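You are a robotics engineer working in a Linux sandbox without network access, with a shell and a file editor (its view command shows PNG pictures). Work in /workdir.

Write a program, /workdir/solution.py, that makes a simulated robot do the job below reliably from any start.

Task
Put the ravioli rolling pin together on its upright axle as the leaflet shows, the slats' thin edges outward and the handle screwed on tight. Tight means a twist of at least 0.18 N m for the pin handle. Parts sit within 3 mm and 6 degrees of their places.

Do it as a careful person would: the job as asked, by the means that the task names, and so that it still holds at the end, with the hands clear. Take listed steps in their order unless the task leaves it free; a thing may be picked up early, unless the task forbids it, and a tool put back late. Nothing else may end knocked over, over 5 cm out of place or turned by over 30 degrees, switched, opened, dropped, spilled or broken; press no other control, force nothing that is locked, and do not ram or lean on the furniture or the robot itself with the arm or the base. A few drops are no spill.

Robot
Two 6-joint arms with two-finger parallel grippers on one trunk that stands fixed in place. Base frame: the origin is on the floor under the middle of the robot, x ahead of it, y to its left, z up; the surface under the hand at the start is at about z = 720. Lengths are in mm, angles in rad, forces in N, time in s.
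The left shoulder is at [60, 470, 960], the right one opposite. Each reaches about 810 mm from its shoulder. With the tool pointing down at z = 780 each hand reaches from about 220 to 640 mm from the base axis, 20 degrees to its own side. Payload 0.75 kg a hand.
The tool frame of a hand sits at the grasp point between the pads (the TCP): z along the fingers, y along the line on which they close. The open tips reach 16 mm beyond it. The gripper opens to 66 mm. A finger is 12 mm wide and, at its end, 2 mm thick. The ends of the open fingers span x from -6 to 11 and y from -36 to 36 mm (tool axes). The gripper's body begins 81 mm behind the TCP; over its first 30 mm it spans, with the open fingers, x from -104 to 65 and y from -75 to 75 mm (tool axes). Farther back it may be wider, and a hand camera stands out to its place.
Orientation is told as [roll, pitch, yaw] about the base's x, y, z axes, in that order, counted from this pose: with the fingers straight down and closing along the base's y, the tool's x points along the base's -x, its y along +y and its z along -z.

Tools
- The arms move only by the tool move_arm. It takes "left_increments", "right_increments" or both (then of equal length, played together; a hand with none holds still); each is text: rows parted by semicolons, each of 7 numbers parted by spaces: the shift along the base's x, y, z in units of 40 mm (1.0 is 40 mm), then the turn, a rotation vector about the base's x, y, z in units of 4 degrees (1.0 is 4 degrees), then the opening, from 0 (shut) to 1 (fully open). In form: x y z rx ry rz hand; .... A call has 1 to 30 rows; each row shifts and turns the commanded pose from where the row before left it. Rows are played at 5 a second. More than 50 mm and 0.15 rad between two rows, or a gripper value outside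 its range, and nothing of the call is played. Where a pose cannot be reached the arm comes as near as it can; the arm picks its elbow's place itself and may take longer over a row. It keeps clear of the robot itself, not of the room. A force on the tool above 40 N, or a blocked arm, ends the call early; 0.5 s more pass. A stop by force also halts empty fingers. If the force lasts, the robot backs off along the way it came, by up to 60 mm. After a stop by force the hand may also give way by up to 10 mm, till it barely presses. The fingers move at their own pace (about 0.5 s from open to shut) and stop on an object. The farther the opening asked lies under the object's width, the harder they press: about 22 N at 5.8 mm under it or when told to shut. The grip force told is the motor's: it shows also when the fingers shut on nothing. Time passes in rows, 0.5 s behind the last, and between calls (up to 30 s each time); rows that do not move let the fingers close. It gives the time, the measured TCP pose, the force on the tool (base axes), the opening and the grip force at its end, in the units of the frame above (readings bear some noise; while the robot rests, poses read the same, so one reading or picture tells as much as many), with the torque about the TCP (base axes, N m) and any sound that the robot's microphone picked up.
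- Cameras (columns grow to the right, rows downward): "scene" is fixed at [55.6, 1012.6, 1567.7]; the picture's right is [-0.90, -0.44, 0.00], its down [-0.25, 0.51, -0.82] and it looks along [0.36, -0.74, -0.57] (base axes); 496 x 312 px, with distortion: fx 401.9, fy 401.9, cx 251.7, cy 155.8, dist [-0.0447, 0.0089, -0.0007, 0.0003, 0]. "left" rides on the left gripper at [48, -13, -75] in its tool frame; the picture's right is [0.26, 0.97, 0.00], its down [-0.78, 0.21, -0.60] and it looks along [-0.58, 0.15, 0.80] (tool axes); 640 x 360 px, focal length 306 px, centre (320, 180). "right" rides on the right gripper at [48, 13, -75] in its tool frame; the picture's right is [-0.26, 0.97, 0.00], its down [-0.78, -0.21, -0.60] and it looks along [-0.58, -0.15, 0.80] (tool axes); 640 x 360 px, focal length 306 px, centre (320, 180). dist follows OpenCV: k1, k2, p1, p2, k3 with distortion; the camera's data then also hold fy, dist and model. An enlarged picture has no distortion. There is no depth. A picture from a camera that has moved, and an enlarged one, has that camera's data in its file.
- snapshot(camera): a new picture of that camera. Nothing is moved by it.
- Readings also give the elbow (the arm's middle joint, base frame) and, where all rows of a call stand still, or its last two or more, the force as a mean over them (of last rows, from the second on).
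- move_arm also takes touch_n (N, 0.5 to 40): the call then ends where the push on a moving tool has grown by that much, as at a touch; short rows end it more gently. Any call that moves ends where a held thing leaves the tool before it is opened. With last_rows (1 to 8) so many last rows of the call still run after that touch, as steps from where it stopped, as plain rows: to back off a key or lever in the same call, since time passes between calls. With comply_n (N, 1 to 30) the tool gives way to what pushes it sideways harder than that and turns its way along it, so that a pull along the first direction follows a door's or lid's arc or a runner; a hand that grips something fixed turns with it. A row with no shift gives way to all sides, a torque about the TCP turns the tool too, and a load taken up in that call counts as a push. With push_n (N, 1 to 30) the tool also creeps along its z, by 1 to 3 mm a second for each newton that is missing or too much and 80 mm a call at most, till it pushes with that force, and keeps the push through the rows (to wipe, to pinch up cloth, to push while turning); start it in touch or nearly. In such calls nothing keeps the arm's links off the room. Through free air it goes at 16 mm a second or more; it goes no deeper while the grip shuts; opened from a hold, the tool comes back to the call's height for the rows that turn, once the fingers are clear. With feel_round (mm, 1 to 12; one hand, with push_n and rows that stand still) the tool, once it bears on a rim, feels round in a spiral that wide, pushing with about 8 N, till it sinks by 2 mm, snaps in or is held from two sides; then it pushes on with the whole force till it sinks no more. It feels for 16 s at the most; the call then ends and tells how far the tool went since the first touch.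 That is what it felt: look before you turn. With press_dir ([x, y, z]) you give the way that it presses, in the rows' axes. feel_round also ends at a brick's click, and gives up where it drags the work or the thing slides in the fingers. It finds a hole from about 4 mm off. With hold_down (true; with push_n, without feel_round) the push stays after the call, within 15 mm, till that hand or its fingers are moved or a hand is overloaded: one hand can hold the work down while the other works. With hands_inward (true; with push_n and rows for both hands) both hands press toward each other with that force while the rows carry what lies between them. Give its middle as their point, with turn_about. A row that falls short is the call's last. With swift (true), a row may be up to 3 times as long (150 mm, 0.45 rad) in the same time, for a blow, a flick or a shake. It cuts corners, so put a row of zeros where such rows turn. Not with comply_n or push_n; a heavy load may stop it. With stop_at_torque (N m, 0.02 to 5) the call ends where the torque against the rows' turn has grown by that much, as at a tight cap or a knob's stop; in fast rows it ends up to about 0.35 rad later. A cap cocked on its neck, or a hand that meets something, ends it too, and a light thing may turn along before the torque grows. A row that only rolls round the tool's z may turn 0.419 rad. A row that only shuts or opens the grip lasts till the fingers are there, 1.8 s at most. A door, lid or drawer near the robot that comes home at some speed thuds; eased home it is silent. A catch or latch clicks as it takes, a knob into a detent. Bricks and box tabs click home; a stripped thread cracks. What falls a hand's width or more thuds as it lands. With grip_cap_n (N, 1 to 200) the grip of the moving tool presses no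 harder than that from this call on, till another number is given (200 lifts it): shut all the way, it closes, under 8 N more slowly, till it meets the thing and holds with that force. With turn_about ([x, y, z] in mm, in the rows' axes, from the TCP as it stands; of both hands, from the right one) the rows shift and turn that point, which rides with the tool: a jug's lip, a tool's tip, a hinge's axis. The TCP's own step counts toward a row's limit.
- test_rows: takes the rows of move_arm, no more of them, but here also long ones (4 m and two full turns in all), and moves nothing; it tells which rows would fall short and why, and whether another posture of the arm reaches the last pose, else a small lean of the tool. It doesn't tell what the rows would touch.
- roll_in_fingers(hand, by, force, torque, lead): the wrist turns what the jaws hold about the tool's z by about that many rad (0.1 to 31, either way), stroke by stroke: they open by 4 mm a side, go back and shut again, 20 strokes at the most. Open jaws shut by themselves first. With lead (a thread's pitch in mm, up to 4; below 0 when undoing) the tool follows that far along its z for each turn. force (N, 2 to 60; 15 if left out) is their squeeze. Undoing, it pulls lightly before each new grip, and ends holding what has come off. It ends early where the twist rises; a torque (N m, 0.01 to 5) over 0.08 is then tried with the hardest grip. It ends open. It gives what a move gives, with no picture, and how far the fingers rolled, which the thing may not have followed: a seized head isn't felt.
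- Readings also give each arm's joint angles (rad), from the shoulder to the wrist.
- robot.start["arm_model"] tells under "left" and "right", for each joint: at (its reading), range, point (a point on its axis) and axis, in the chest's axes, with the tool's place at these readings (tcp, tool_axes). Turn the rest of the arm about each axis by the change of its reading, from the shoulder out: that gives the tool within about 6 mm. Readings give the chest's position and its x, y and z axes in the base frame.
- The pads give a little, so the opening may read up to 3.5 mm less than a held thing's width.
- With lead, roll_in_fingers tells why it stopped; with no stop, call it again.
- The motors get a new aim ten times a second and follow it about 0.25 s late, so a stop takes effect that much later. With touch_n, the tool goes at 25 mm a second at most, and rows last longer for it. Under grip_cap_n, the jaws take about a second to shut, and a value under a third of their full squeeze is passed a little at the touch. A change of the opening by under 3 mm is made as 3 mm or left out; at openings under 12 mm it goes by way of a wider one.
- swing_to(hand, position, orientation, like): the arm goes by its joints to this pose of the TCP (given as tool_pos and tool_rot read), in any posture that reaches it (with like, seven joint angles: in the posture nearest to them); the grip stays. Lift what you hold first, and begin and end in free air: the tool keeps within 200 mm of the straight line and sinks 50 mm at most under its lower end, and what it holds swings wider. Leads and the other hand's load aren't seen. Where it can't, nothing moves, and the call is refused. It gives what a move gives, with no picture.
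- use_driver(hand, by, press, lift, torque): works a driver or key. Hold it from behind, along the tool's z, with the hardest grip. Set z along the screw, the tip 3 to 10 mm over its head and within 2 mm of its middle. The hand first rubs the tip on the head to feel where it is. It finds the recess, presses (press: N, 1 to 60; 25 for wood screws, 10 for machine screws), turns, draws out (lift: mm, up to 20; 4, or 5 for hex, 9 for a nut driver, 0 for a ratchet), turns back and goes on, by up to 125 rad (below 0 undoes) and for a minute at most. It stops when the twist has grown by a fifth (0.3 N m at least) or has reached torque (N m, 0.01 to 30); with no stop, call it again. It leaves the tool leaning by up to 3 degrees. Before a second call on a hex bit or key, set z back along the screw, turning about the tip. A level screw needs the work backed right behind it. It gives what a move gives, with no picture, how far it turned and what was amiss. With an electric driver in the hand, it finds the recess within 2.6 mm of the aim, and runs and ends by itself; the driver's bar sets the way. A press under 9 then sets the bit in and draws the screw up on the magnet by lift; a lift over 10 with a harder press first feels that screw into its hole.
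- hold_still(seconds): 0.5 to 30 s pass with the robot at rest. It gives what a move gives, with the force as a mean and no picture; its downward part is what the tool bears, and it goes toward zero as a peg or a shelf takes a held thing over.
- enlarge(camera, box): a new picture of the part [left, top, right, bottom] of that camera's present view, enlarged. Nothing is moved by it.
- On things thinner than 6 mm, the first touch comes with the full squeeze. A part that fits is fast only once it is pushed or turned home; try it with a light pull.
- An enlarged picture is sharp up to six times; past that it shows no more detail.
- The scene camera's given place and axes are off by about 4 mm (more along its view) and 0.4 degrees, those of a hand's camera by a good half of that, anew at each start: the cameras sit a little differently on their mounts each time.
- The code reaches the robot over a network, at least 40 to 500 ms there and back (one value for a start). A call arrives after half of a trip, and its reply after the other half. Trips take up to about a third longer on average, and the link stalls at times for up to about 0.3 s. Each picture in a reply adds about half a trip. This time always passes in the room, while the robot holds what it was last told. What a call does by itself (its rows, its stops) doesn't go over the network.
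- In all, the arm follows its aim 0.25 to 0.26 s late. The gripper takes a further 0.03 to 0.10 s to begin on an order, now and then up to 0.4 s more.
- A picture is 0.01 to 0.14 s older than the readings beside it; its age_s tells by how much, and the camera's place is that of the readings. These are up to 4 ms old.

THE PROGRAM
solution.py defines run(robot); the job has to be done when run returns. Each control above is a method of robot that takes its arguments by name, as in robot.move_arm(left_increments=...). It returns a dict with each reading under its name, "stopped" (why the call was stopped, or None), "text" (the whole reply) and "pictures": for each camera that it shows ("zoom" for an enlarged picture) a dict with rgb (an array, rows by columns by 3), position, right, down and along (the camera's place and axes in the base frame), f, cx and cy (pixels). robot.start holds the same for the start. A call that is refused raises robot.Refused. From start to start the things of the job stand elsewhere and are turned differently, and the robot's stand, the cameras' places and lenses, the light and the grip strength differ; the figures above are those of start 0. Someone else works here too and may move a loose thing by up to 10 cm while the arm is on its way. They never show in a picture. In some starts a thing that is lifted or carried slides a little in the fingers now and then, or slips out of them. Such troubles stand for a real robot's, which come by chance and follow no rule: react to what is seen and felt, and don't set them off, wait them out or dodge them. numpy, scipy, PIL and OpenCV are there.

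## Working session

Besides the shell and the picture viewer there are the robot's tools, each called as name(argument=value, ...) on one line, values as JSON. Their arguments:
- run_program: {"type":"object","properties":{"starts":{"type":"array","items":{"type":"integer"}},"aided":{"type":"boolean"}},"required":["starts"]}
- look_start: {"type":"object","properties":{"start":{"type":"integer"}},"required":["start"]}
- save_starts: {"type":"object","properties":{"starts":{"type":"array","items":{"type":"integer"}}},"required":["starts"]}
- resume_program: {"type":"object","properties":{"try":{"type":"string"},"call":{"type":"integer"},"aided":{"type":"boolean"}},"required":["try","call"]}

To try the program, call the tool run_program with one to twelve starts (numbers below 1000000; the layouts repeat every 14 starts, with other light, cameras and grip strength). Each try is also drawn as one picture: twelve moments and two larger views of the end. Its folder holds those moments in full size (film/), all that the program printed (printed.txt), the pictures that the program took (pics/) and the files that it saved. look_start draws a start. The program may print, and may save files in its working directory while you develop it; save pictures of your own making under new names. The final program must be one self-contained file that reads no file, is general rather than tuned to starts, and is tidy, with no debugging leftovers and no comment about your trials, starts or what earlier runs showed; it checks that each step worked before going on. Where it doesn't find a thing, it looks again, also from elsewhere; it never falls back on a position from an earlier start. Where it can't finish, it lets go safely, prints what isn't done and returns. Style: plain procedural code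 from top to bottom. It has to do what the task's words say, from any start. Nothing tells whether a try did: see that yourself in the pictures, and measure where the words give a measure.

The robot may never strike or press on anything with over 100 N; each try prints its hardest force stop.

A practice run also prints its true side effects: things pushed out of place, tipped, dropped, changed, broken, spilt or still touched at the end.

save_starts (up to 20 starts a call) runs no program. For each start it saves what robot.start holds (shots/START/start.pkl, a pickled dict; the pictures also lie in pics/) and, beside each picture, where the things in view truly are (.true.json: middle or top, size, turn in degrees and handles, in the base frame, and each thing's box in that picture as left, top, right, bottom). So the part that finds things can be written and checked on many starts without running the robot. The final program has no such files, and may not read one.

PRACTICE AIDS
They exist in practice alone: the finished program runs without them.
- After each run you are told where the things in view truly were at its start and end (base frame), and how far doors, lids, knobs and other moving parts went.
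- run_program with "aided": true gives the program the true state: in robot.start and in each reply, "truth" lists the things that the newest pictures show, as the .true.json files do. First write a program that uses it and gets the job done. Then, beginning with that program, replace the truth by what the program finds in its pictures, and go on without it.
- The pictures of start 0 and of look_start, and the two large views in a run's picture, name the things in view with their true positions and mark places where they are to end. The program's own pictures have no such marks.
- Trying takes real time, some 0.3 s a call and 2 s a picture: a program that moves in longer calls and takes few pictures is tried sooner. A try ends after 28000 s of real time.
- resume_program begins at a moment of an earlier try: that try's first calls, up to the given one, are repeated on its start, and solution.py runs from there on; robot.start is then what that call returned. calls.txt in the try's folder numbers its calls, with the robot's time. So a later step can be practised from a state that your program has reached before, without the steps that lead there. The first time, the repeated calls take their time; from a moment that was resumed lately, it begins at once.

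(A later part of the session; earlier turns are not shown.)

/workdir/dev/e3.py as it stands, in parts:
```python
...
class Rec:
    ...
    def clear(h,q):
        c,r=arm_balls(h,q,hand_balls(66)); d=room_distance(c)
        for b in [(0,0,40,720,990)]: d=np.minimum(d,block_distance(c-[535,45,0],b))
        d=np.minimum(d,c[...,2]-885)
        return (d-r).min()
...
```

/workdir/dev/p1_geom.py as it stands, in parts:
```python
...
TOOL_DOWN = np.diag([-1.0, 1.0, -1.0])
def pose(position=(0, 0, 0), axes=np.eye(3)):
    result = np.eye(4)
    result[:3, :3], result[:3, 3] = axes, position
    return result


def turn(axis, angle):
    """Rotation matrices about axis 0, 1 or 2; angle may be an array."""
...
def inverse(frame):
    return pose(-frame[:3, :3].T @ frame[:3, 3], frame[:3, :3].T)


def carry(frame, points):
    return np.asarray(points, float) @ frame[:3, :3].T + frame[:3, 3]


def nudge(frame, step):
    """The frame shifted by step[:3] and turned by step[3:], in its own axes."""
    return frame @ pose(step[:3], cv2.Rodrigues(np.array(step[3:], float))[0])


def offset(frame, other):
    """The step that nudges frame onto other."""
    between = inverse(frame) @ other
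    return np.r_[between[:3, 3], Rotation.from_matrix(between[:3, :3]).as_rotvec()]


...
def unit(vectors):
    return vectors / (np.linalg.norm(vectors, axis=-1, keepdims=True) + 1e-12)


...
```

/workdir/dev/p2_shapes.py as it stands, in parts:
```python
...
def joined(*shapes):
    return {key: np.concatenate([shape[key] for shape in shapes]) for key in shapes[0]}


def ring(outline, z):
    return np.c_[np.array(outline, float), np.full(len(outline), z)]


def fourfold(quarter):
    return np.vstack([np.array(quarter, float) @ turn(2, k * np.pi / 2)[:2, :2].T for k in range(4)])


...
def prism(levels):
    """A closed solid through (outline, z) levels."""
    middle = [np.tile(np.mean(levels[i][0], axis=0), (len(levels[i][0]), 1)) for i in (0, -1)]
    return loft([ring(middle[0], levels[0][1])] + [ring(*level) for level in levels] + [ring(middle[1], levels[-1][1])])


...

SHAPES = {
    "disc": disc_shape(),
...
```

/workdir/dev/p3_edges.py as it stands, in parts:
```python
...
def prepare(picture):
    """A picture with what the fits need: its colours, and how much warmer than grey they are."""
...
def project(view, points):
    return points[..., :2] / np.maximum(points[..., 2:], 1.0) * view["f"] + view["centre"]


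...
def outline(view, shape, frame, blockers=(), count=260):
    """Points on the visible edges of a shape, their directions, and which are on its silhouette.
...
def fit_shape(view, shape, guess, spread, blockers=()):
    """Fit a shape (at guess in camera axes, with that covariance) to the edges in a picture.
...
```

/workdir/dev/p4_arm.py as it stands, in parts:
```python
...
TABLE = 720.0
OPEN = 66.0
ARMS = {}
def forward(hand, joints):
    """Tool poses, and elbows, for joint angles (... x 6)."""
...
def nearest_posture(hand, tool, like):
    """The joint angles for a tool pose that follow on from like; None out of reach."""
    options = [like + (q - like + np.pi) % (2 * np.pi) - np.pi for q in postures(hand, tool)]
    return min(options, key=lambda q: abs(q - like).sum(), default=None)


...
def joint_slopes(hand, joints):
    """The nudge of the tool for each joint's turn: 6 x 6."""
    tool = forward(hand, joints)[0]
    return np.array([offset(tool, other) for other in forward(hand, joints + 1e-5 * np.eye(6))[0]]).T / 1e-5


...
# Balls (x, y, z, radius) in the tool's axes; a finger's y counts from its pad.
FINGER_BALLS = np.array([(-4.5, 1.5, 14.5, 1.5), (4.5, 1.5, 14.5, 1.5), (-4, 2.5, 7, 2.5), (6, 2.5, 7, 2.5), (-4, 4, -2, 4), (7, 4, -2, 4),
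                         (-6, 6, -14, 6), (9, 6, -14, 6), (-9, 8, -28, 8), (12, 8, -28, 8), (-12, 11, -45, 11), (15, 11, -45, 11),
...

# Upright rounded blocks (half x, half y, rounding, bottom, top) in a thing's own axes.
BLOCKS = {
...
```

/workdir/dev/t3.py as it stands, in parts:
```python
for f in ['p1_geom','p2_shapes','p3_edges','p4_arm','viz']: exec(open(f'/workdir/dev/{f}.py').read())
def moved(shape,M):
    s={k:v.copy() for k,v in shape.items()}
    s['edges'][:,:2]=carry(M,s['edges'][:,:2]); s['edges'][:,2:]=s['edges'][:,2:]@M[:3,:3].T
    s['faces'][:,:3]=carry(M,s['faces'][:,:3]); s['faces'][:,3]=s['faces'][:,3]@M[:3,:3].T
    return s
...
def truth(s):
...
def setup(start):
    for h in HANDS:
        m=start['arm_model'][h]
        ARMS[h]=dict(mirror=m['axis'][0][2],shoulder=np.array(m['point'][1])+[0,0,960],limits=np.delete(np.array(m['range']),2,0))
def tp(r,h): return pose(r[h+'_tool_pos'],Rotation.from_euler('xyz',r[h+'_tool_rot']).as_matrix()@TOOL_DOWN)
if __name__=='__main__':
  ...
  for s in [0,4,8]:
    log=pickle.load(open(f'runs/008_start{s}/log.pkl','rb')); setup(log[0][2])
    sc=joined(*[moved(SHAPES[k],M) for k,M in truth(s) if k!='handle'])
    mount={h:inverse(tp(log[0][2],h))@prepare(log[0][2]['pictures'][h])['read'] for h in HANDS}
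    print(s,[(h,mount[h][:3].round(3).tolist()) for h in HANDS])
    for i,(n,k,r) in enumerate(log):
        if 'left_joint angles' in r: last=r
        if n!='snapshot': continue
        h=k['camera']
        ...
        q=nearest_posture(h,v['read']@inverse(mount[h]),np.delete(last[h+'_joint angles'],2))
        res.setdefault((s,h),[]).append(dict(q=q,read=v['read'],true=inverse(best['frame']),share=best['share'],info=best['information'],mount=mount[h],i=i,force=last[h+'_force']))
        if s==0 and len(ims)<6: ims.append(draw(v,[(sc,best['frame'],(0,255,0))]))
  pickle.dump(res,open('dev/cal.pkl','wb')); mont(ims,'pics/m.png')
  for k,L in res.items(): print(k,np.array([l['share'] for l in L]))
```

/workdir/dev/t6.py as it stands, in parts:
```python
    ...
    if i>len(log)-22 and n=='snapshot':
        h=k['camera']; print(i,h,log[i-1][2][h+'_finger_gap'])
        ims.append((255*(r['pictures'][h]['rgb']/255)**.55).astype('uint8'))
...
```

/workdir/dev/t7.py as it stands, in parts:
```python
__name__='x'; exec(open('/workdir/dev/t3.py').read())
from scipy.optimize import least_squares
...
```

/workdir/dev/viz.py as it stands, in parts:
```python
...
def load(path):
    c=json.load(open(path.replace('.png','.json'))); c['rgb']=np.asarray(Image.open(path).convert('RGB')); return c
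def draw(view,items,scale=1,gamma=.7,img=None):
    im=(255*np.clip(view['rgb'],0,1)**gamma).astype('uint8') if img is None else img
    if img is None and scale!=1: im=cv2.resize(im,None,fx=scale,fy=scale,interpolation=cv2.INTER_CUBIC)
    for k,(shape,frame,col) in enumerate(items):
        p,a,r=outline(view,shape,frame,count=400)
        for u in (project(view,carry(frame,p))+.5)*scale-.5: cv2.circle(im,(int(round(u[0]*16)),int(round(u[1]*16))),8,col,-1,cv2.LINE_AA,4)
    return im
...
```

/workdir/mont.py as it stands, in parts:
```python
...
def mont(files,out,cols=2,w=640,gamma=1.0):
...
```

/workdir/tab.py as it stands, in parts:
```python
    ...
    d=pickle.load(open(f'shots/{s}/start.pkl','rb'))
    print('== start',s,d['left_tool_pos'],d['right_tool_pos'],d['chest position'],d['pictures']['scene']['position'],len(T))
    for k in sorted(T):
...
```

```bash
cd /workdir
python3 - <<'E'
s=open('/workdir/dev/p2_shapes.py').read()
s=s.replace('''SHAPES = {''','''def finger_shape(side, whole):
    """A finger in the tool's axes, from its pad: all of it, or only the straight end."""
    levels = [(-66, -25, 29, 7, 31), (-57, -25, 33, 7, 30), (-47, -25, 29, 7, 27)][:3 * whole]
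    levels += [(-36, -21, 17.9, 6.5, 22), (16.3, -0.8, 8.4, 0.3, 1.3)]
    return prism([(np.array([(x0, y0 * side), (x1, y0 * side), (x1, y1 * side), (x0, y1 * side)])[::side], z)
                  for z, x0, x1, y0, y1 in levels])


FINGERS = {side: finger_shape(side, True) for side in (1, -1)}
FINGER_ENDS = {side: finger_shape(side, False) for side in (1, -1)}
SHAPES = {''')
s=s.replace('''def ring(outline''','''def moved(shape, frame):
    edges, faces = shape["edges"] @ frame[:3, :3].T, shape["faces"] @ frame[:3, :3].T
    edges[:, :2] += frame[:3, 3]
    faces[:, :3] += frame[:3, 3]
    return {"edges": edges, "faces": faces, "signs": shape["signs"]}


def ring(outline''')
open('/workdir/dev/p2_shapes.py','w').write(s)
s=open('/workdir/dev/p4_arm.py').read()
a=s.index('FINGER_BALLS ='); b=s.index('# Upright rounded')
s=s[:a]+'''FINGER_BALLS = np.array([(0, 1, 15.3, 1), (4, 1, 15.3, 1), (7.6, 1, 15.3, 1), (-1, 2.5, 10.5, 1.8), (7.5, 2.5, 10.5, 1.8),
                         (-2.5, 4, 4, 2.7), (8, 4, 4, 2.7), (-5, 6, -4, 4), (8, 6, -4, 4), (-7, 8.5, -14, 5.5), (8.5, 8.5, -14, 5.5),
                         (-10, 11.5, -26, 7), (9, 11.5, -26, 7), (-14, 15, -40, 9.5), (11, 15, -40, 9.5),
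                         (-13, 19, -58, 13), (20, 19, -56, 13), (0, 19, -72, 14)])
BODY_BALLS = np.array([(x, y, -96, 17) for x in (-12, 12) for y in (-60, -36, -12, 12, 36, 60)]
                      + [(-83, y, -108, 26) for y in (-10, 10)] + [(-45, 0, -125, 18), (35, 0, -100, 14)]
                      + [(53, y, -82, 12) for y in (-14, 14)] + [(0, 0, z, 36) for z in (-130, -165, -200)], float)

'''+s[b:]
open('/workdir/dev/p4_arm.py','w').write(s)
E
cat > dev/p5_map.py <<'E'
# ---------------------------------------------------------------- where everything truly is
#
# One Kalman filter holds each arm's errors (joint offsets, a part of them that changes with the
# posture, and the camera's mount) and the pose of each thing. A thing's frame is in the base's
# axes, or in the tool's while a hand holds it.

THINGS = []
FILTER = {"cov": np.zeros((36, 36))}
OFFSET_DOUBT = np.array([15, 18, 18, 35, 25, 50]) * 1e-3
POSTURE_DOUBT = np.array([5, 5, 5, 5, 5, 7]) * 1e-3
HOLDER_SOCKETS = fourfold([(28, 28)])


def doubts(shift, angle):
    return np.diag(np.r_[np.broadcast_to(shift, 3), np.broadcast_to(angle, 3)] ** 2)


def adjoint(frame):
    """Turns a nudge of a frame into the same motion in the axes that the frame stands in."""
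    result = np.kron(np.eye(2), frame[:3, :3])
    result[:3, 3:] = np.cross(frame[:3, 3], frame[:3, :3].T).T
    return result


def read_tool(reply, hand):
    return pose(reply[hand + "_tool_pos"], Rotation.from_euler("xyz", reply[hand + "_tool_rot"]).as_matrix() @ TOOL_DOWN)


def set_up_arms(start):
    THINGS.clear()
    FILTER["cov"] = np.zeros((36, 36))
    for number, hand in enumerate(HANDS):
        model = start["arm_model"][hand]
        joints = np.delete(model["at"], 2)
        ARMS[hand] = {
            "shoulder": np.add(model["point"][1], start["chest position"]), "mirror": np.sign(model["axis"][0][2]),
            "limits": np.delete(model["range"], 2, axis=0), "joints": joints, "command": joints, "went": np.zeros(6),
            "play": np.array([11, 19, 14, 7, 4, 8]) * 1e-3, "gap": start[hand + "_finger_gap"], "opening": OPEN,
            "errors": np.zeros(18), "at": 18 * number, "grey": 0.0}
        ARMS[hand]["mount"] = inverse(forward(hand, joints)[0]) @ prepare(start["pictures"][hand])["read"]
        span = slice(18 * number, 18 * number + 18)
        FILTER["cov"][span, span] = np.diag(np.r_[OFFSET_DOUBT, POSTURE_DOUBT, [2.5] * 3, [0.004] * 3] ** 2)


def note_joints(hand, joints):
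    """Take in new joint readings: the farther a joint went, the less its error is known."""
    arm, cov = ARMS[hand], FILTER["cov"]
    travel = abs(joints - arm["joints"])
    kept, span = np.exp(-travel / 2), np.arange(6, 12) + arm["at"]
    cov[span] *= kept[:, None]
    cov[:, span] *= kept
    cov[span, span] += (1 - kept ** 2) * POSTURE_DOUBT ** 2 + np.minimum(travel, 5e-4) ** 2
    arm["errors"][6:12] *= kept
    arm["joints"] = joints


def joint_errors(hand):
    return ARMS[hand]["errors"][:6] + ARMS[hand]["errors"][6:12]


def true_joints(hand):
    return ARMS[hand]["joints"] + joint_errors(hand)


def tool_pose(hand):
    return forward(hand, true_joints(hand))[0]


def camera_in_tool(hand):
    return nudge(ARMS[hand]["mount"], ARMS[hand]["errors"][12:])


def camera_pose(hand):
    return tool_pose(hand) @ camera_in_tool(hand)


def thing_pose(thing):
    return tool_pose(thing["hand"]) @ thing["frame"] if thing["hand"] else thing["frame"]


def tool_motion(hand):
    """How the tool moves (base axes) with each entry of the filter; nothing for no hand."""
    motion = np.zeros((6, len(FILTER["cov"])))
    if hand:
        at = ARMS[hand]["at"]
        motion[:, at:at + 12] = np.tile(adjoint(tool_pose(hand)) @ joint_slopes(hand, true_joints(hand)), 2)
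    return motion


def camera_motion(hand):
    motion = tool_motion(hand)
    motion[:, ARMS[hand]["at"] + 12:ARMS[hand]["at"] + 18] = adjoint(camera_pose(hand))
    return motion


def thing_motion(thing):
    motion = tool_motion(thing["hand"])
    if "at" in thing:
        motion[:, thing["at"]:thing["at"] + 6] = adjoint(thing_pose(thing))
    return motion


def seen_from(hand, thing):
    """A thing's pose in a hand camera's axes, and how it is nudged by the filter's entries."""
    frame = thing_pose(thing)
    return inverse(camera_pose(hand)) @ frame, adjoint(inverse(frame)) @ (thing_motion(thing) - camera_motion(hand))


def fuse(hand, thing, fit):
    """Correct the filter by a shape that was fitted to a picture of this hand's camera."""
    sight = inverse(fit["frame"])[:3, 3]
    floor = doubts(0.03 + 3e-4 * np.linalg.norm(sight), 0.004)
    floor[:3, :3] += np.outer(sight, sight) * 0.004 ** 2
    soften = np.linalg.inv(np.eye(6) + fit["information"] @ floor)
    information, pull, cov = soften @ fit["information"], soften @ fit["pull"], FILTER["cov"]
    done = np.zeros(len(cov))
    for _ in range(3):
        frame, slopes = seen_from(hand, thing)
        gain = cov @ slopes.T @ np.linalg.inv(np.eye(6) + information @ slopes @ cov @ slopes.T)
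        step = gain @ (information @ (offset(frame, fit["frame"]) + slopes @ done) + pull) - done
        for arm in ARMS.values():
            arm["errors"] += step[arm["at"]:arm["at"] + 18]
        for other in THINGS:
            other["frame"] = nudge(other["frame"], step[other["at"]:other["at"] + 6])
        done += step
    cov = cov - gain @ information @ slopes @ cov
    FILTER["cov"] = (cov + cov.T) / 2


def put(thing, frame, doubt, hand=None, follows=None):
    """Set a thing's pose (base axes) and its holder; follows is the motion that it shares."""
    if "at" not in thing:
        thing["at"] = len(FILTER["cov"])
        FILTER["cov"] = np.pad(FILTER["cov"], (0, 6))
        THINGS.append(thing)
    cov, span = FILTER["cov"], slice(thing["at"], thing["at"] + 6)
    slopes = np.zeros((6, len(cov)))
    if follows is not None:
        slopes[:, :follows.shape[1]] = adjoint(inverse(frame)) @ (follows - tool_motion(hand)[:, :follows.shape[1]])
    shared, own = slopes @ cov, slopes @ cov @ slopes.T + doubt
    cov[span], cov[:, span] = shared, shared.T
    cov[span, span] = own
    thing.update(hand=hand, frame=inverse(tool_pose(hand)) @ frame if hand else frame, missed=0)


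def loosen(thing, doubt):
    FILTER["cov"][thing["at"]:thing["at"] + 6, thing["at"]:thing["at"] + 6] += doubt


def forget(thing):
    THINGS[:] = [other for other in THINGS if other is not thing]


def things_of(kind, state=None):
    return [thing for thing in THINGS if thing["kind"] == kind and state in (None, thing["state"])]


def table_doubt(frame, shift, angle):
    """The covariance of a thing that rests on the table: it may slide and turn about the vertical."""
    back = np.kron(np.eye(2), frame[:3, :3].T)
    return back @ doubts([shift, shift, 0.3], [0.004, 0.004, angle]) @ back.T


# ---------------------------------------------------------------- looking

WANTED = {"axle": 1, "holder": 1, "disc": 4, "collar": 1, "sleeve": 3, "handle": 1, "slat": 4}
DARK = ("collar", "handle")
LYING = turn(1, np.pi / 2)
# Ways to rest on the table: kind, height, axes, and the turn after which it looks the same.
RESTS = [("axle", 0, np.eye(3), np.pi / 2), ("holder", 0, np.eye(3), np.pi / 2), ("disc", 4, np.eye(3), np.pi / 2),
         ("collar", 4, np.eye(3), 0), ("handle", 14.2, turn(1, np.radians(91)), 2 * np.pi), ("sleeve", 20, np.eye(3), 0),
         ("sleeve", 14, LYING, np.pi), ("handle", 40, np.eye(3), 0), ("slat", 3.6, LYING @ turn(2, np.radians(76)), 2 * np.pi)]


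def blockers_for(hand, thing=None):
    """The shapes that may hide a thing from a hand's camera, with their poses in its axes."""
    camera = inverse(camera_pose(hand))
    result = [(FINGERS[side], camera @ nudge(tool_pose(other), [0, side * ARMS[other]["gap"] / 2, 0, 0, 0, 0]))
              for other in HANDS for side in (1, -1)]
    return result + [(SHAPES[other["kind"]], camera @ thing_pose(other)) for other in THINGS if other is not thing]


def silhouette(view, shape, frame, grow=0):
    mask = np.zeros(view["level"].shape, np.uint8)
    corners = carry(frame, shape["faces"][:, :3])
    for triangle in np.round(project(view, corners[corners[..., 2].min(axis=1) > 3]).clip(-2e4, 2e4)).astype(np.int32):
        cv2.fillConvexPoly(mask, triangle, 1)
    return cv2.dilate(mask, np.ones((2 * grow + 1, 2 * grow + 1), np.uint8)) > 0


def table_points(hand, view, pixels, height=0):
    """Where the rays through pixels meet the level that lies so high over the table."""
    camera = camera_pose(hand)
    rays = np.insert((pixels - view["centre"]) / view["f"], 2, 1, axis=-1) @ camera[:3, :3].T
    return camera[:3, 3] + rays * ((TABLE + height - camera[2, 3]) / np.minimum(rays[..., 2:], -1e-3))


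def on_table(points):
    return (points[..., 0] > 195) & (points[..., 0] < 730) & (abs(points[..., 1]) < 640)


def all_pixels(view):
    return np.stack(np.meshgrid(np.arange(view["size"][0]), np.arange(view["size"][1])), axis=-1)


def take_picture(robot, hand, point=None, radius=0):
    """A hand camera's whole view, or enlarged so that a ball round a point fills it."""
    arm = ARMS[hand]
    if point is None:
        view = prepare(robot.snapshot(camera=hand)["pictures"][hand])
        bare = on_table(table_points(hand, view, all_pixels(view))) & (view["level"] > 0.25)
        if bare.mean() > 0.15:
            arm["grey"] = np.percentile(view["warmth"][bare], 40)
            arm["table"] = np.median(view["rgb"][bare & (abs(view["warmth"] - arm["grey"]) < 0.03)], axis=0)
    else:
        lens = prepare(robot.start["pictures"][hand])
        centre = carry(inverse(camera_pose(hand)), point)
        half = np.clip(lens["f"] * radius / max(centre[2], 1) / lens["size"][1], 1 / 12, 1 / 2) * lens["size"]
        middle = np.clip(project(lens, centre), half, lens["size"] - half)
        box = np.round(np.r_[middle - half, middle + half]).astype(int)
        view = prepare(robot.enlarge(camera=hand, box=box.tolist())["pictures"]["zoom"])
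    joints = nearest_posture(hand, view["read"] @ inverse(arm["mount"]), arm["joints"])
    if joints is not None and abs(joints - arm["joints"]).max() < 0.02:
        note_joints(hand, joints)
    view["grey"] = arm["grey"]
    return view


def observe(hand, view, thing):
    """Fit a thing to a view and take that in. True if found, False if missing, None if out of sight."""
    guess, slopes = seen_from(hand, thing)
    spread = slopes @ FILTER["cov"] @ slopes.T + doubts(0.15, 0.004)
    blockers = blockers_for(hand, thing)
    for _ in range(2):
        fit = fit_shape(view, SHAPES[thing["kind"]], guess, spread, blockers)
        if fit is None:
            return None
        miss = offset(guess, fit["frame"])
        if fit["share"] > 0.55 and miss @ np.linalg.solve(spread, miss) < 40:
            fuse(hand, thing, fit)
            thing["missed"] = 0
            return True
    return False


def observe_fingers(hand, view):
    """Find the open fingers' ends, which tells how the camera sits on the gripper."""
    shape = joined(*[moved(FINGER_ENDS[side], pose([0, side * ARMS[hand]["gap"] / 2, 0])) for side in (1, -1)])
    shape["edges"] = shape["edges"][shape["edges"][:, :2, 2].max(axis=1) > 0]
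    fingers = {"hand": hand, "frame": np.eye(4)}
    guess, slopes = seen_from(hand, fingers)
    dark = dict(view, warmth=0.4 * (np.median(view["level"]) * 1.3 - view["level"]), grey=0)
    fit = fit_shape(dark, shape, guess, slopes @ FILTER["cov"] @ slopes.T + doubts(0.1, 0.001))
    if fit and fit["share"] > 0.5:
        fuse(hand, fingers, fit)


def wood_masks(hand, view):
    """Which pixels show light wood, and which dark red wood."""
    red, green, blue = np.moveaxis(view["rgb"] / ARMS[hand]["table"] * ARMS[hand]["table"].mean(), -1, 0)
    wood = ((red - blue) / (red + green + blue + 0.12) > 0.06) & (red > green)
    yellow = green - blue > 0.42 * (red - blue)
    return wood & yellow, wood & ~yellow


def holder_shape():
    return joined(SHAPES["holder"], *[moved(SHAPES["slat"], pose([x, y, 84], turn(2, k * np.pi / 2)))
                                     for k, (x, y) in enumerate(HOLDER_SOCKETS)])


def seeds(hand, view, colour, blob, shape, height, axes, period):
    """Poses on the table near a blob at which a shape's silhouette matches a colour mask best."""
    camera, found = inverse(camera_pose(hand)), []
    middle = (shape["edges"][:, 0].min(axis=0) + shape["edges"][:, 0].max(axis=0)) / 2
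    place = table_points(hand, view, np.argwhere(blob).mean(axis=0)[::-1], height + 0.5 * middle[2])
    for yaw in np.arange(0, period - 1e-6, np.pi / 8) if period else [0.0]:
        frame = pose([place[0], place[1], TABLE + height], turn(2, yaw) @ axes)
        pixel = project(view, carry(camera, frame[:3, 3]))
        centred = dict(view, centre=view["centre"] + view["size"] // 2 - pixel)
        inside = silhouette(centred, shape, camera @ frame)
        band = silhouette(centred, shape, camera @ frame, 3) & ~inside
        if not 0 < inside.sum() < 3 * blob.sum():
            continue
        kernel = (inside / inside.sum() - 0.6 * band / max(band.sum(), 1)).astype(np.float32)
        scores = cv2.filter2D(colour.astype(np.float32), -1, kernel, borderType=cv2.BORDER_CONSTANT)
        scores *= cv2.dilate(blob.astype(np.uint8), np.ones((15, 15), np.uint8))
        best = np.array(np.unravel_index(scores.argmax(), scores.shape))[::-1]
        found.append((scores.max(), pose(table_points(hand, view, best, height), frame[:3, :3])))
    found.sort(key=lambda entry: -entry[0])
    return [frame for score, frame in found[:4] if score > 0.35 and on_table(frame[:3, 3])]


def discover(hand, view):
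    """Add the things that a view shows on the table and that are not known yet."""
    light, dark = wood_masks(hand, view)
    region = on_table(table_points(hand, view, all_pixels(view)))
    for kind, height, axes, period in RESTS:
        colour = light | dark if kind in ("axle", "holder") else dark if kind in DARK else light
        shape = holder_shape() if kind == "holder" and not things_of("slat") else SHAPES[kind]
        while len(things_of(kind)) < WANTED[kind] and (kind != "slat" or things_of("holder")):
            blockers = blockers_for(hand)
            free = ~np.any([silhouette(view, *blocker, 2) for blocker in blockers], axis=0)
            count, labels, stats, _ = cv2.connectedComponentsWithStats(
                cv2.morphologyEx((colour & free & region).astype(np.uint8), cv2.MORPH_CLOSE, np.ones((3, 3), np.uint8)))
            options = []
            for label in [label for label in range(1, count) if stats[label, cv2.CC_STAT_AREA] > 60]:
                for frame in seeds(hand, view, colour & free, labels == label, shape, height, axes, period):
                    guess, slopes = seen_from(hand, {"hand": None, "frame": frame})
                    spread = table_doubt(frame, 10 if kind in ("axle", "holder") else 4, 0.2 if period else 0.01)
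                    fit = fit_shape(view, shape, guess, spread + slopes @ FILTER["cov"] @ slopes.T, blockers)
                    if fit is None or fit["count"] < 0.6 * len(outline(view, shape, fit["frame"])[0]):
                        continue
                    inside = silhouette(view, shape, fit["frame"])
                    cut = inside[[0, -1]].sum() + inside[:, [0, -1]].sum() > 0.6 * np.sqrt(inside.sum())
                    if not cut and fit["share"] > 0.68 and colour[inside & free].sum() > 0.6 * (inside & free).sum():
                        options.append((fit["share"], frame, fit))
            if not options:
                break
            _, frame, fit = max(options, key=lambda option: option[0])
            seen = camera_pose(hand) @ fit["frame"]
            spin = seen[:3, :3] @ axes.T
            frame = pose([*seen[:2, 3], TABLE + height], turn(2, np.arctan2(spin[1, 0] - spin[0, 1], spin[0, 0] + spin[1, 1])) @ axes)
            thing = {"kind": kind, "state": "fixed" if kind in ("axle", "holder") else "loose"}
            put(thing, frame, table_doubt(frame, 60, 0.3 if period else 0.01))
            fuse(hand, thing, fit)
            if shape is not SHAPES[kind]:
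                for x, y in HOLDER_SOCKETS:
                    put({"kind": "slat", "state": "stored", "facing": False}, thing["frame"] @ pose([x, y, 84]),
                        doubts([0.8, 0.8, 0.4], [0.012, 0.012, 0.05]), follows=thing_motion(thing))


def observe_all(hand, view):
    """Check every known thing against a view, the nearest to its middle first."""
    camera = inverse(camera_pose(hand))
    for thing in sorted(THINGS, key=lambda thing: -unit(carry(camera, thing_pose(thing)[:3, 3]))[2]):
        if thing.get("facing", True) and observe(hand, view, thing) is False:
            thing["missed"] += 1

E
cat > dev/t8.py <<'E'
__name__='x'; exec(open('/workdir/dev/t3.py').read())
for f in ['p2_shapes','p5_map']: exec(open(f'/workdir/dev/{f}.py').read())
class Fake:
    def snapshot(s,camera): return s.r
def report(s):
    T=truth(s); o=[]
    for t in THINGS:
        k,M=min([x for x in T if x[0]==t['kind']],key=lambda x:np.linalg.norm(x[1][:3,3]-t['frame'][:3,3]))
        o.append('%s %.1f'%(k[:2],np.linalg.norm(M[:3,3]-t['frame'][:3,3]))+('!%d'%t['missed'] if t['missed'] else ''))
    return ' '.join(o)
if len(sys.argv)>1:
  s=int(sys.argv[1]); log=pickle.load(open(f'runs/008_start{s}/log.pkl','rb')); set_up_arms(log[0][2]); R=Fake(); R.start=log[0][2]; ims=[]; cnt={'left':0,'right':0}
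  for i,(n,k,r) in enumerate(log[:-22]):
    if 'left_joint angles' in r:
        for h in HANDS: note_joints(h,np.delete(r[h+'_joint angles'],2))
    if n=='snapshot':
        h=k['camera']; cnt[h]+=1
        if cnt[h]>7: continue
        R.r=r; t=time.time(); v=take_picture(R,h)
        if cnt[h]==1: observe_fingers(h,v)
        observe_all(h,v); discover(h,v)
        print(i,h[0],'%.1fs'%(time.time()-t),report(s))
        if cnt[h]<3: ims.append(draw(v,[(a,b,(0,255,0)) for a,b in blockers_for(h)]))
  for h in HANDS: print(ARMS[h]['errors'][:6]*1000,ARMS[h]['errors'][12:])
  mont(ims,'pics/m.png')
E
python3 dev/t8.py 0
```

```text
9 l 4.2s ax 11.3 di 10.6 di 9.7 di 11.0 co 11.7
14 l 1.4s ax 9.2 di 9.3 di 7.6 di 9.0 co 10.4 sl 11.5
19 l 1.2s ax 9.0 di 9.2 di 7.9 di 8.9 co 10.2 sl 11.3 ho 8.8 sl 9.0 sl 8.3 sl 8.6 sl 9.2 di 6.8 ha 7.8
24 l 0.3s ax 10.0 di 10.3 di 8.1 di 9.6 co 11.5 sl 12.5 ho 9.7 sl 10.1 sl 9.4 sl 9.5 sl 10.3 di 7.0 ha 8.3 sl 11.2
30 l 0.2s ax 9.2 di 9.1 di 6.6 di 8.6 co 10.4 sl 11.6 ho 9.0 sl 9.5 sl 8.8 sl 8.9 sl 9.6 di 5.8 ha 7.7 sl 10.4
37 l 0.6s ax 10.9 di 11.5 di 8.9 di 10.4 co 12.3 sl 12.3 ho 10.3 sl 10.8 sl 10.0 sl 10.1 sl 11.0 di 7.5 ha 8.7 sl 11.7
41 l 0.5s ax 10.8 di 11.4 di 9.0 di 10.4 co 12.1 sl 12.1 ho 10.2 sl 10.6 sl 9.8 sl 10.0 sl 10.8 di 7.5 ha 8.6 sl 11.5
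102 r 0.4s ax 4.4 di 3.2 di 2.2 di 3.9 co 4.4 sl 4.8 ho 4.9 sl 5.0 sl 4.8 sl 4.8 sl 5.0 di 2.8 ha 5.2 sl 5.8
106 r 0.6s ax 2.9 di 1.8 di 1.6 di 2.5 co 2.6 sl 2.9!1 ho 3.4 sl 3.5 sl 3.4 sl 3.3 sl 3.4 di 1.9 ha 3.9 sl 4.2
111 r 0.3s ax 3.0 di 2.0 di 2.2 di 2.7 co 2.4 sl 2.9 ho 3.4 sl 3.4 sl 3.4 sl 3.3 sl 3.4 di 2.4 ha 4.1 sl 4.1 sl 8.5
114 r 0.3s ax 2.7 di 1.8 di 2.0 di 2.5 co 2.2 sl 2.7 ho 3.2 sl 3.2 sl 3.1 sl 3.1 sl 3.1 di 2.2 ha 3.8 sl 4.0 sl 8.2
117 r 0.3s ax 2.4 di 1.5 di 1.7 di 2.2 co 2.0 sl 2.6 ho 3.0 sl 3.0 sl 2.9 sl 2.8 sl 2.9 di 1.9 ha 3.5!1 sl 3.8 sl 7.8!1
123 r 0.3s ax 2.2 di 1.3 di 1.6 di 1.9 co 1.8 sl 2.4 ho 2.8 sl 2.8 sl 2.7 sl 2.6 sl 2.7 di 1.8 ha 3.3 sl 3.7 sl 7.5!1
127 r 0.2s ax 2.2 di 1.2 di 1.6 di 1.9 co 1.8 sl 2.4 ho 2.8 sl 2.8 sl 2.7 sl 2.6 sl 2.8 di 1.8 ha 3.3 sl 3.7 sl 7.6!1
[ 17.66   4.9   -3.83 -56.15   9.85  15.62] [ 1.72  1.65  3.54 -0.   -0.   -0.  ]
[ -7.86  -4.08   7.16  30.52 -10.92 -79.11] [ 3.92 -1.51 -2.77 -0.    0.    0.  ]
```

View /workdir/pics/m.png

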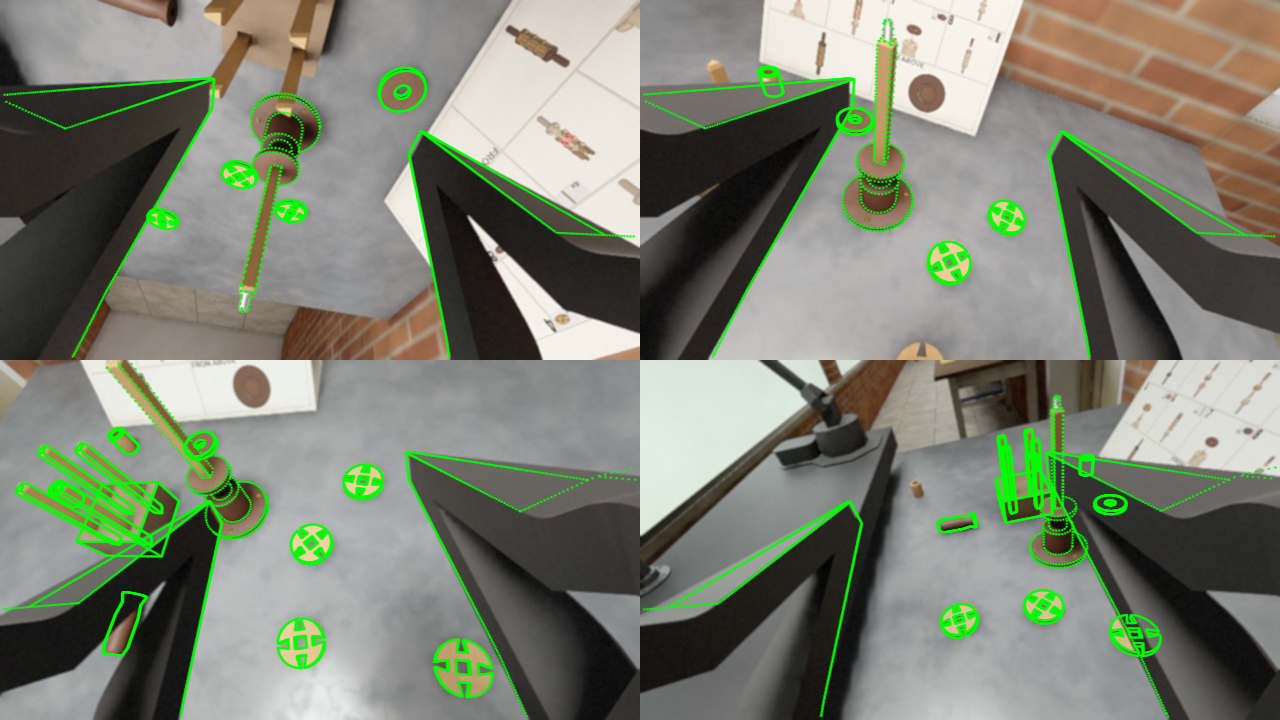

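```bash
cd /workdir && wc -l dev/*.py && cat dev/p1_geom.py dev/p2_shapes.py
```

```text
   19 dev/e1.py
   35 dev/e2.py
   63 dev/e3.py
   30 dev/k0.py
   25 dev/meas.py
   60 dev/p1_geom.py
  101 dev/p2_shapes.py
  164 dev/p3_edges.py
  108 dev/p4_arm.py
  338 dev/p5_map.py
   12 dev/t1.py
   11 dev/t2.py
   49 dev/t3.py
   34 dev/t4.py
   38 dev/t5.py
    8 dev/t6.py
   42 dev/t7.py
   25 dev/t8.py
   14 dev/viz.py
 1176 total
import itertools

import cv2
import numpy as np
from scipy.spatial.transform import Rotation

# ---------------------------------------------------------------- poses (4 x 4, mm and rad)

UP = np.array([0.0, 0.0, 1.0])
TOOL_DOWN = np.diag([-1.0, 1.0, -1.0])


def pose(position=(0, 0, 0), axes=np.eye(3)):
    result = np.eye(4)
    result[:3, :3], result[:3, 3] = axes, position
    return result


def turn(axis, angle):
    """Rotation matrices about axis 0, 1 or 2; angle may be an array."""
    result = np.zeros(np.shape(angle) + (3, 3))
    a, b = (axis + 1) % 3, (axis + 2) % 3
    result[..., axis, axis] = 1
    result[..., a, a] = result[..., b, b] = np.cos(angle)
    result[..., b, a] = np.sin(angle)
    result[..., a, b] = -np.sin(angle)
    return result


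def inverse(frame):
    return pose(-frame[:3, :3].T @ frame[:3, 3], frame[:3, :3].T)


def carry(frame, points):
    return np.asarray(points, float) @ frame[:3, :3].T + frame[:3, 3]


def nudge(frame, step):
    """The frame shifted by step[:3] and turned by step[3:], in its own axes."""
    return frame @ pose(step[:3], cv2.Rodrigues(np.array(step[3:], float))[0])


def offset(frame, other):
    """The step that nudges frame onto other."""
    between = inverse(frame) @ other
    return np.r_[between[:3, 3], Rotation.from_matrix(between[:3, :3]).as_rotvec()]


def shifted(frame, shift):
    return pose(frame[:3, 3] + shift, frame[:3, :3])


def unit(vectors):
    return vectors / (np.linalg.norm(vectors, axis=-1, keepdims=True) + 1e-12)


def tool_axes(azimuth, lean, camera_above):
    """Tool axes that lean from straight down toward an azimuth, the jaws closing level."""
    return turn(2, azimuth) @ turn(1, np.pi - lean) @ turn(2, np.pi * camera_above)

# ---------------------------------------------------------------- shapes of the parts


def loft(rings):
    """A surface through rings of points: up the outside, then down the inside.

    It holds each edge with the normals of its two faces, and triangles to test what it hides.
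    A flat band may be any polygon with holes: its triangles carry signs that cancel outside it.
    """
    rings = np.array(rings, float)
    ahead = np.roll(rings, -1, axis=1)
    a, b, c, d = rings[:-1], ahead[:-1], ahead[1:], rings[1:]
    normals = np.cross(c - a, d - b)
    flat = np.ptp(np.concatenate([a, d], axis=1)[..., 2], axis=1) < 1e-9
    normals[flat] = normals[flat].sum(axis=1, keepdims=True) * UP
    normals = unit(normals)
    count = len(normals) - (not np.allclose(rings[0], rings[-1]))
    edges = np.concatenate([
        np.stack([a, d, normals, np.roll(normals, 1, axis=1)], axis=2),
        np.stack([d, c, normals, np.roll(normals, -1, axis=0)], axis=2)[:count]]).reshape(-1, 4, 3)
    faces = np.concatenate([np.stack([a, b, c, normals], axis=2), np.stack([a, c, d, normals], axis=2)]).reshape(-1, 4, 3)
    area = np.einsum("ij,ij->i", np.cross(faces[:, 1] - faces[:, 0], faces[:, 2] - faces[:, 0]), faces[:, 3])
    real = (np.linalg.norm(edges[:, 1] - edges[:, 0], axis=1) > 1e-6) & (np.einsum("ij,ij->i", edges[:, 2], edges[:, 3]) < 0.99999)
    return {"edges": edges[real], "faces": faces[abs(area) > 1e-6], "signs": np.sign(area[abs(area) > 1e-6])}


def joined(*shapes):
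    return {key: np.concatenate([shape[key] for shape in shapes]) for key in shapes[0]}


def moved(shape, frame):
    edges, faces = shape["edges"] @ frame[:3, :3].T, shape["faces"] @ frame[:3, :3].T
    edges[:, :2] += frame[:3, 3]
    faces[:, :3] += frame[:3, 3]
    return {"edges": edges, "faces": faces, "signs": shape["signs"]}


def ring(outline, z):
    return np.c_[np.array(outline, float), np.full(len(outline), z)]


def fourfold(quarter):
    return np.vstack([np.array(quarter, float) @ turn(2, k * np.pi / 2)[:2, :2].T for k in range(4)])


def circle(radius, count=32):
    angles = np.arange(count) * 2 * np.pi / count
    return radius * np.c_[np.cos(angles), np.sin(angles)]


def lathe(profile):
    return loft([ring(circle(radius), z) for radius, z in profile])


def prism(levels):
    """A closed solid through (outline, z) levels."""
    middle = [np.tile(np.mean(levels[i][0], axis=0), (len(levels[i][0]), 1)) for i in (0, -1)]
    return loft([ring(middle[0], levels[0][1])] + [ring(*level) for level in levels] + [ring(middle[1], levels[-1][1])])


def disc_shape():
    arc = np.linspace(0.092, np.pi / 2 - 0.092, 8)
    rim = fourfold(np.vstack([[(15.2, -5.8), (15.2, 5.8)], 29 * np.c_[np.cos(arc), np.sin(arc)]]))
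    hole = fourfold(np.c_[np.full(10, 7.15), np.linspace(-7.15, 7.15, 11)[:-1]])
    return loft([ring(rim, -4), ring(rim, 4), ring(hole, 4), ring(hole, -4), ring(rim, -4)])


def slat_shape():
    body = [(-7, -5.5), (7, -2), (7, 2), (-7, 5.5)]
    end = [(-5.3, -4), (5.3, -1.1), (5.3, 1.1), (-5.3, 4)]
    return prism([(end, -75.8), (body, -70.3), (body, 70.3), (end, 75.8)])


def axle_shape():
    shaft = fourfold([(6.75, -6.1), (6.75, 6.1)])
    return joined(
        lathe([(0, 0), (50, 0), (50, 8), (25, 8), (25, 55), (15, 55), (15, 75), (12, 82), (15, 88), (29, 88), (29, 96), (0, 96)]),
        prism([(shaft, 96), (shaft, 251), (shaft * 0.74, 255)]),
        lathe([(0, 255), (4, 255), (4, 269), (3, 270), (0, 270)]))


def finger_shape(side, whole):
    """A finger in the tool's axes, from its pad: all of it, or only the straight end."""
    levels = [(-66, -25, 29, 7, 31), (-57, -25, 33, 7, 30), (-47, -25, 29, 7, 27)][:3 * whole]
    levels += [(-36, -21, 17.9, 6.5, 22), (16.3, -0.8, 8.4, 0.3, 1.3)]
    return prism([(np.array([(x0, y0 * side), (x1, y0 * side), (x1, y1 * side), (x0, y1 * side)])[::side], z)
                  for z, x0, x1, y0, y1 in levels])


FINGERS = {side: finger_shape(side, True) for side in (1, -1)}
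FINGER_ENDS = {side: finger_shape(side, False) for side in (1, -1)}
SHAPES = {
    "disc": disc_shape(),
    "slat": slat_shape(),
    "axle": axle_shape(),
    "sleeve": lathe([(14, -20), (14, 20), (9.5, 20), (9.5, -20), (14, -20)]),
    "collar": lathe([(29, -4), (29, 4), (9.5, 4), (9.5, -4), (29, -4)]),
    "handle": lathe([(0, -40), (15, -40), (15, -38), (11.5, -28), (14, -10), (14, 30), (11, 40), (0, 40)]),
    "holder": prism([(fourfold([(50, 50)]), 0), (fourfold([(50, 50)]), 55)]),
}
```

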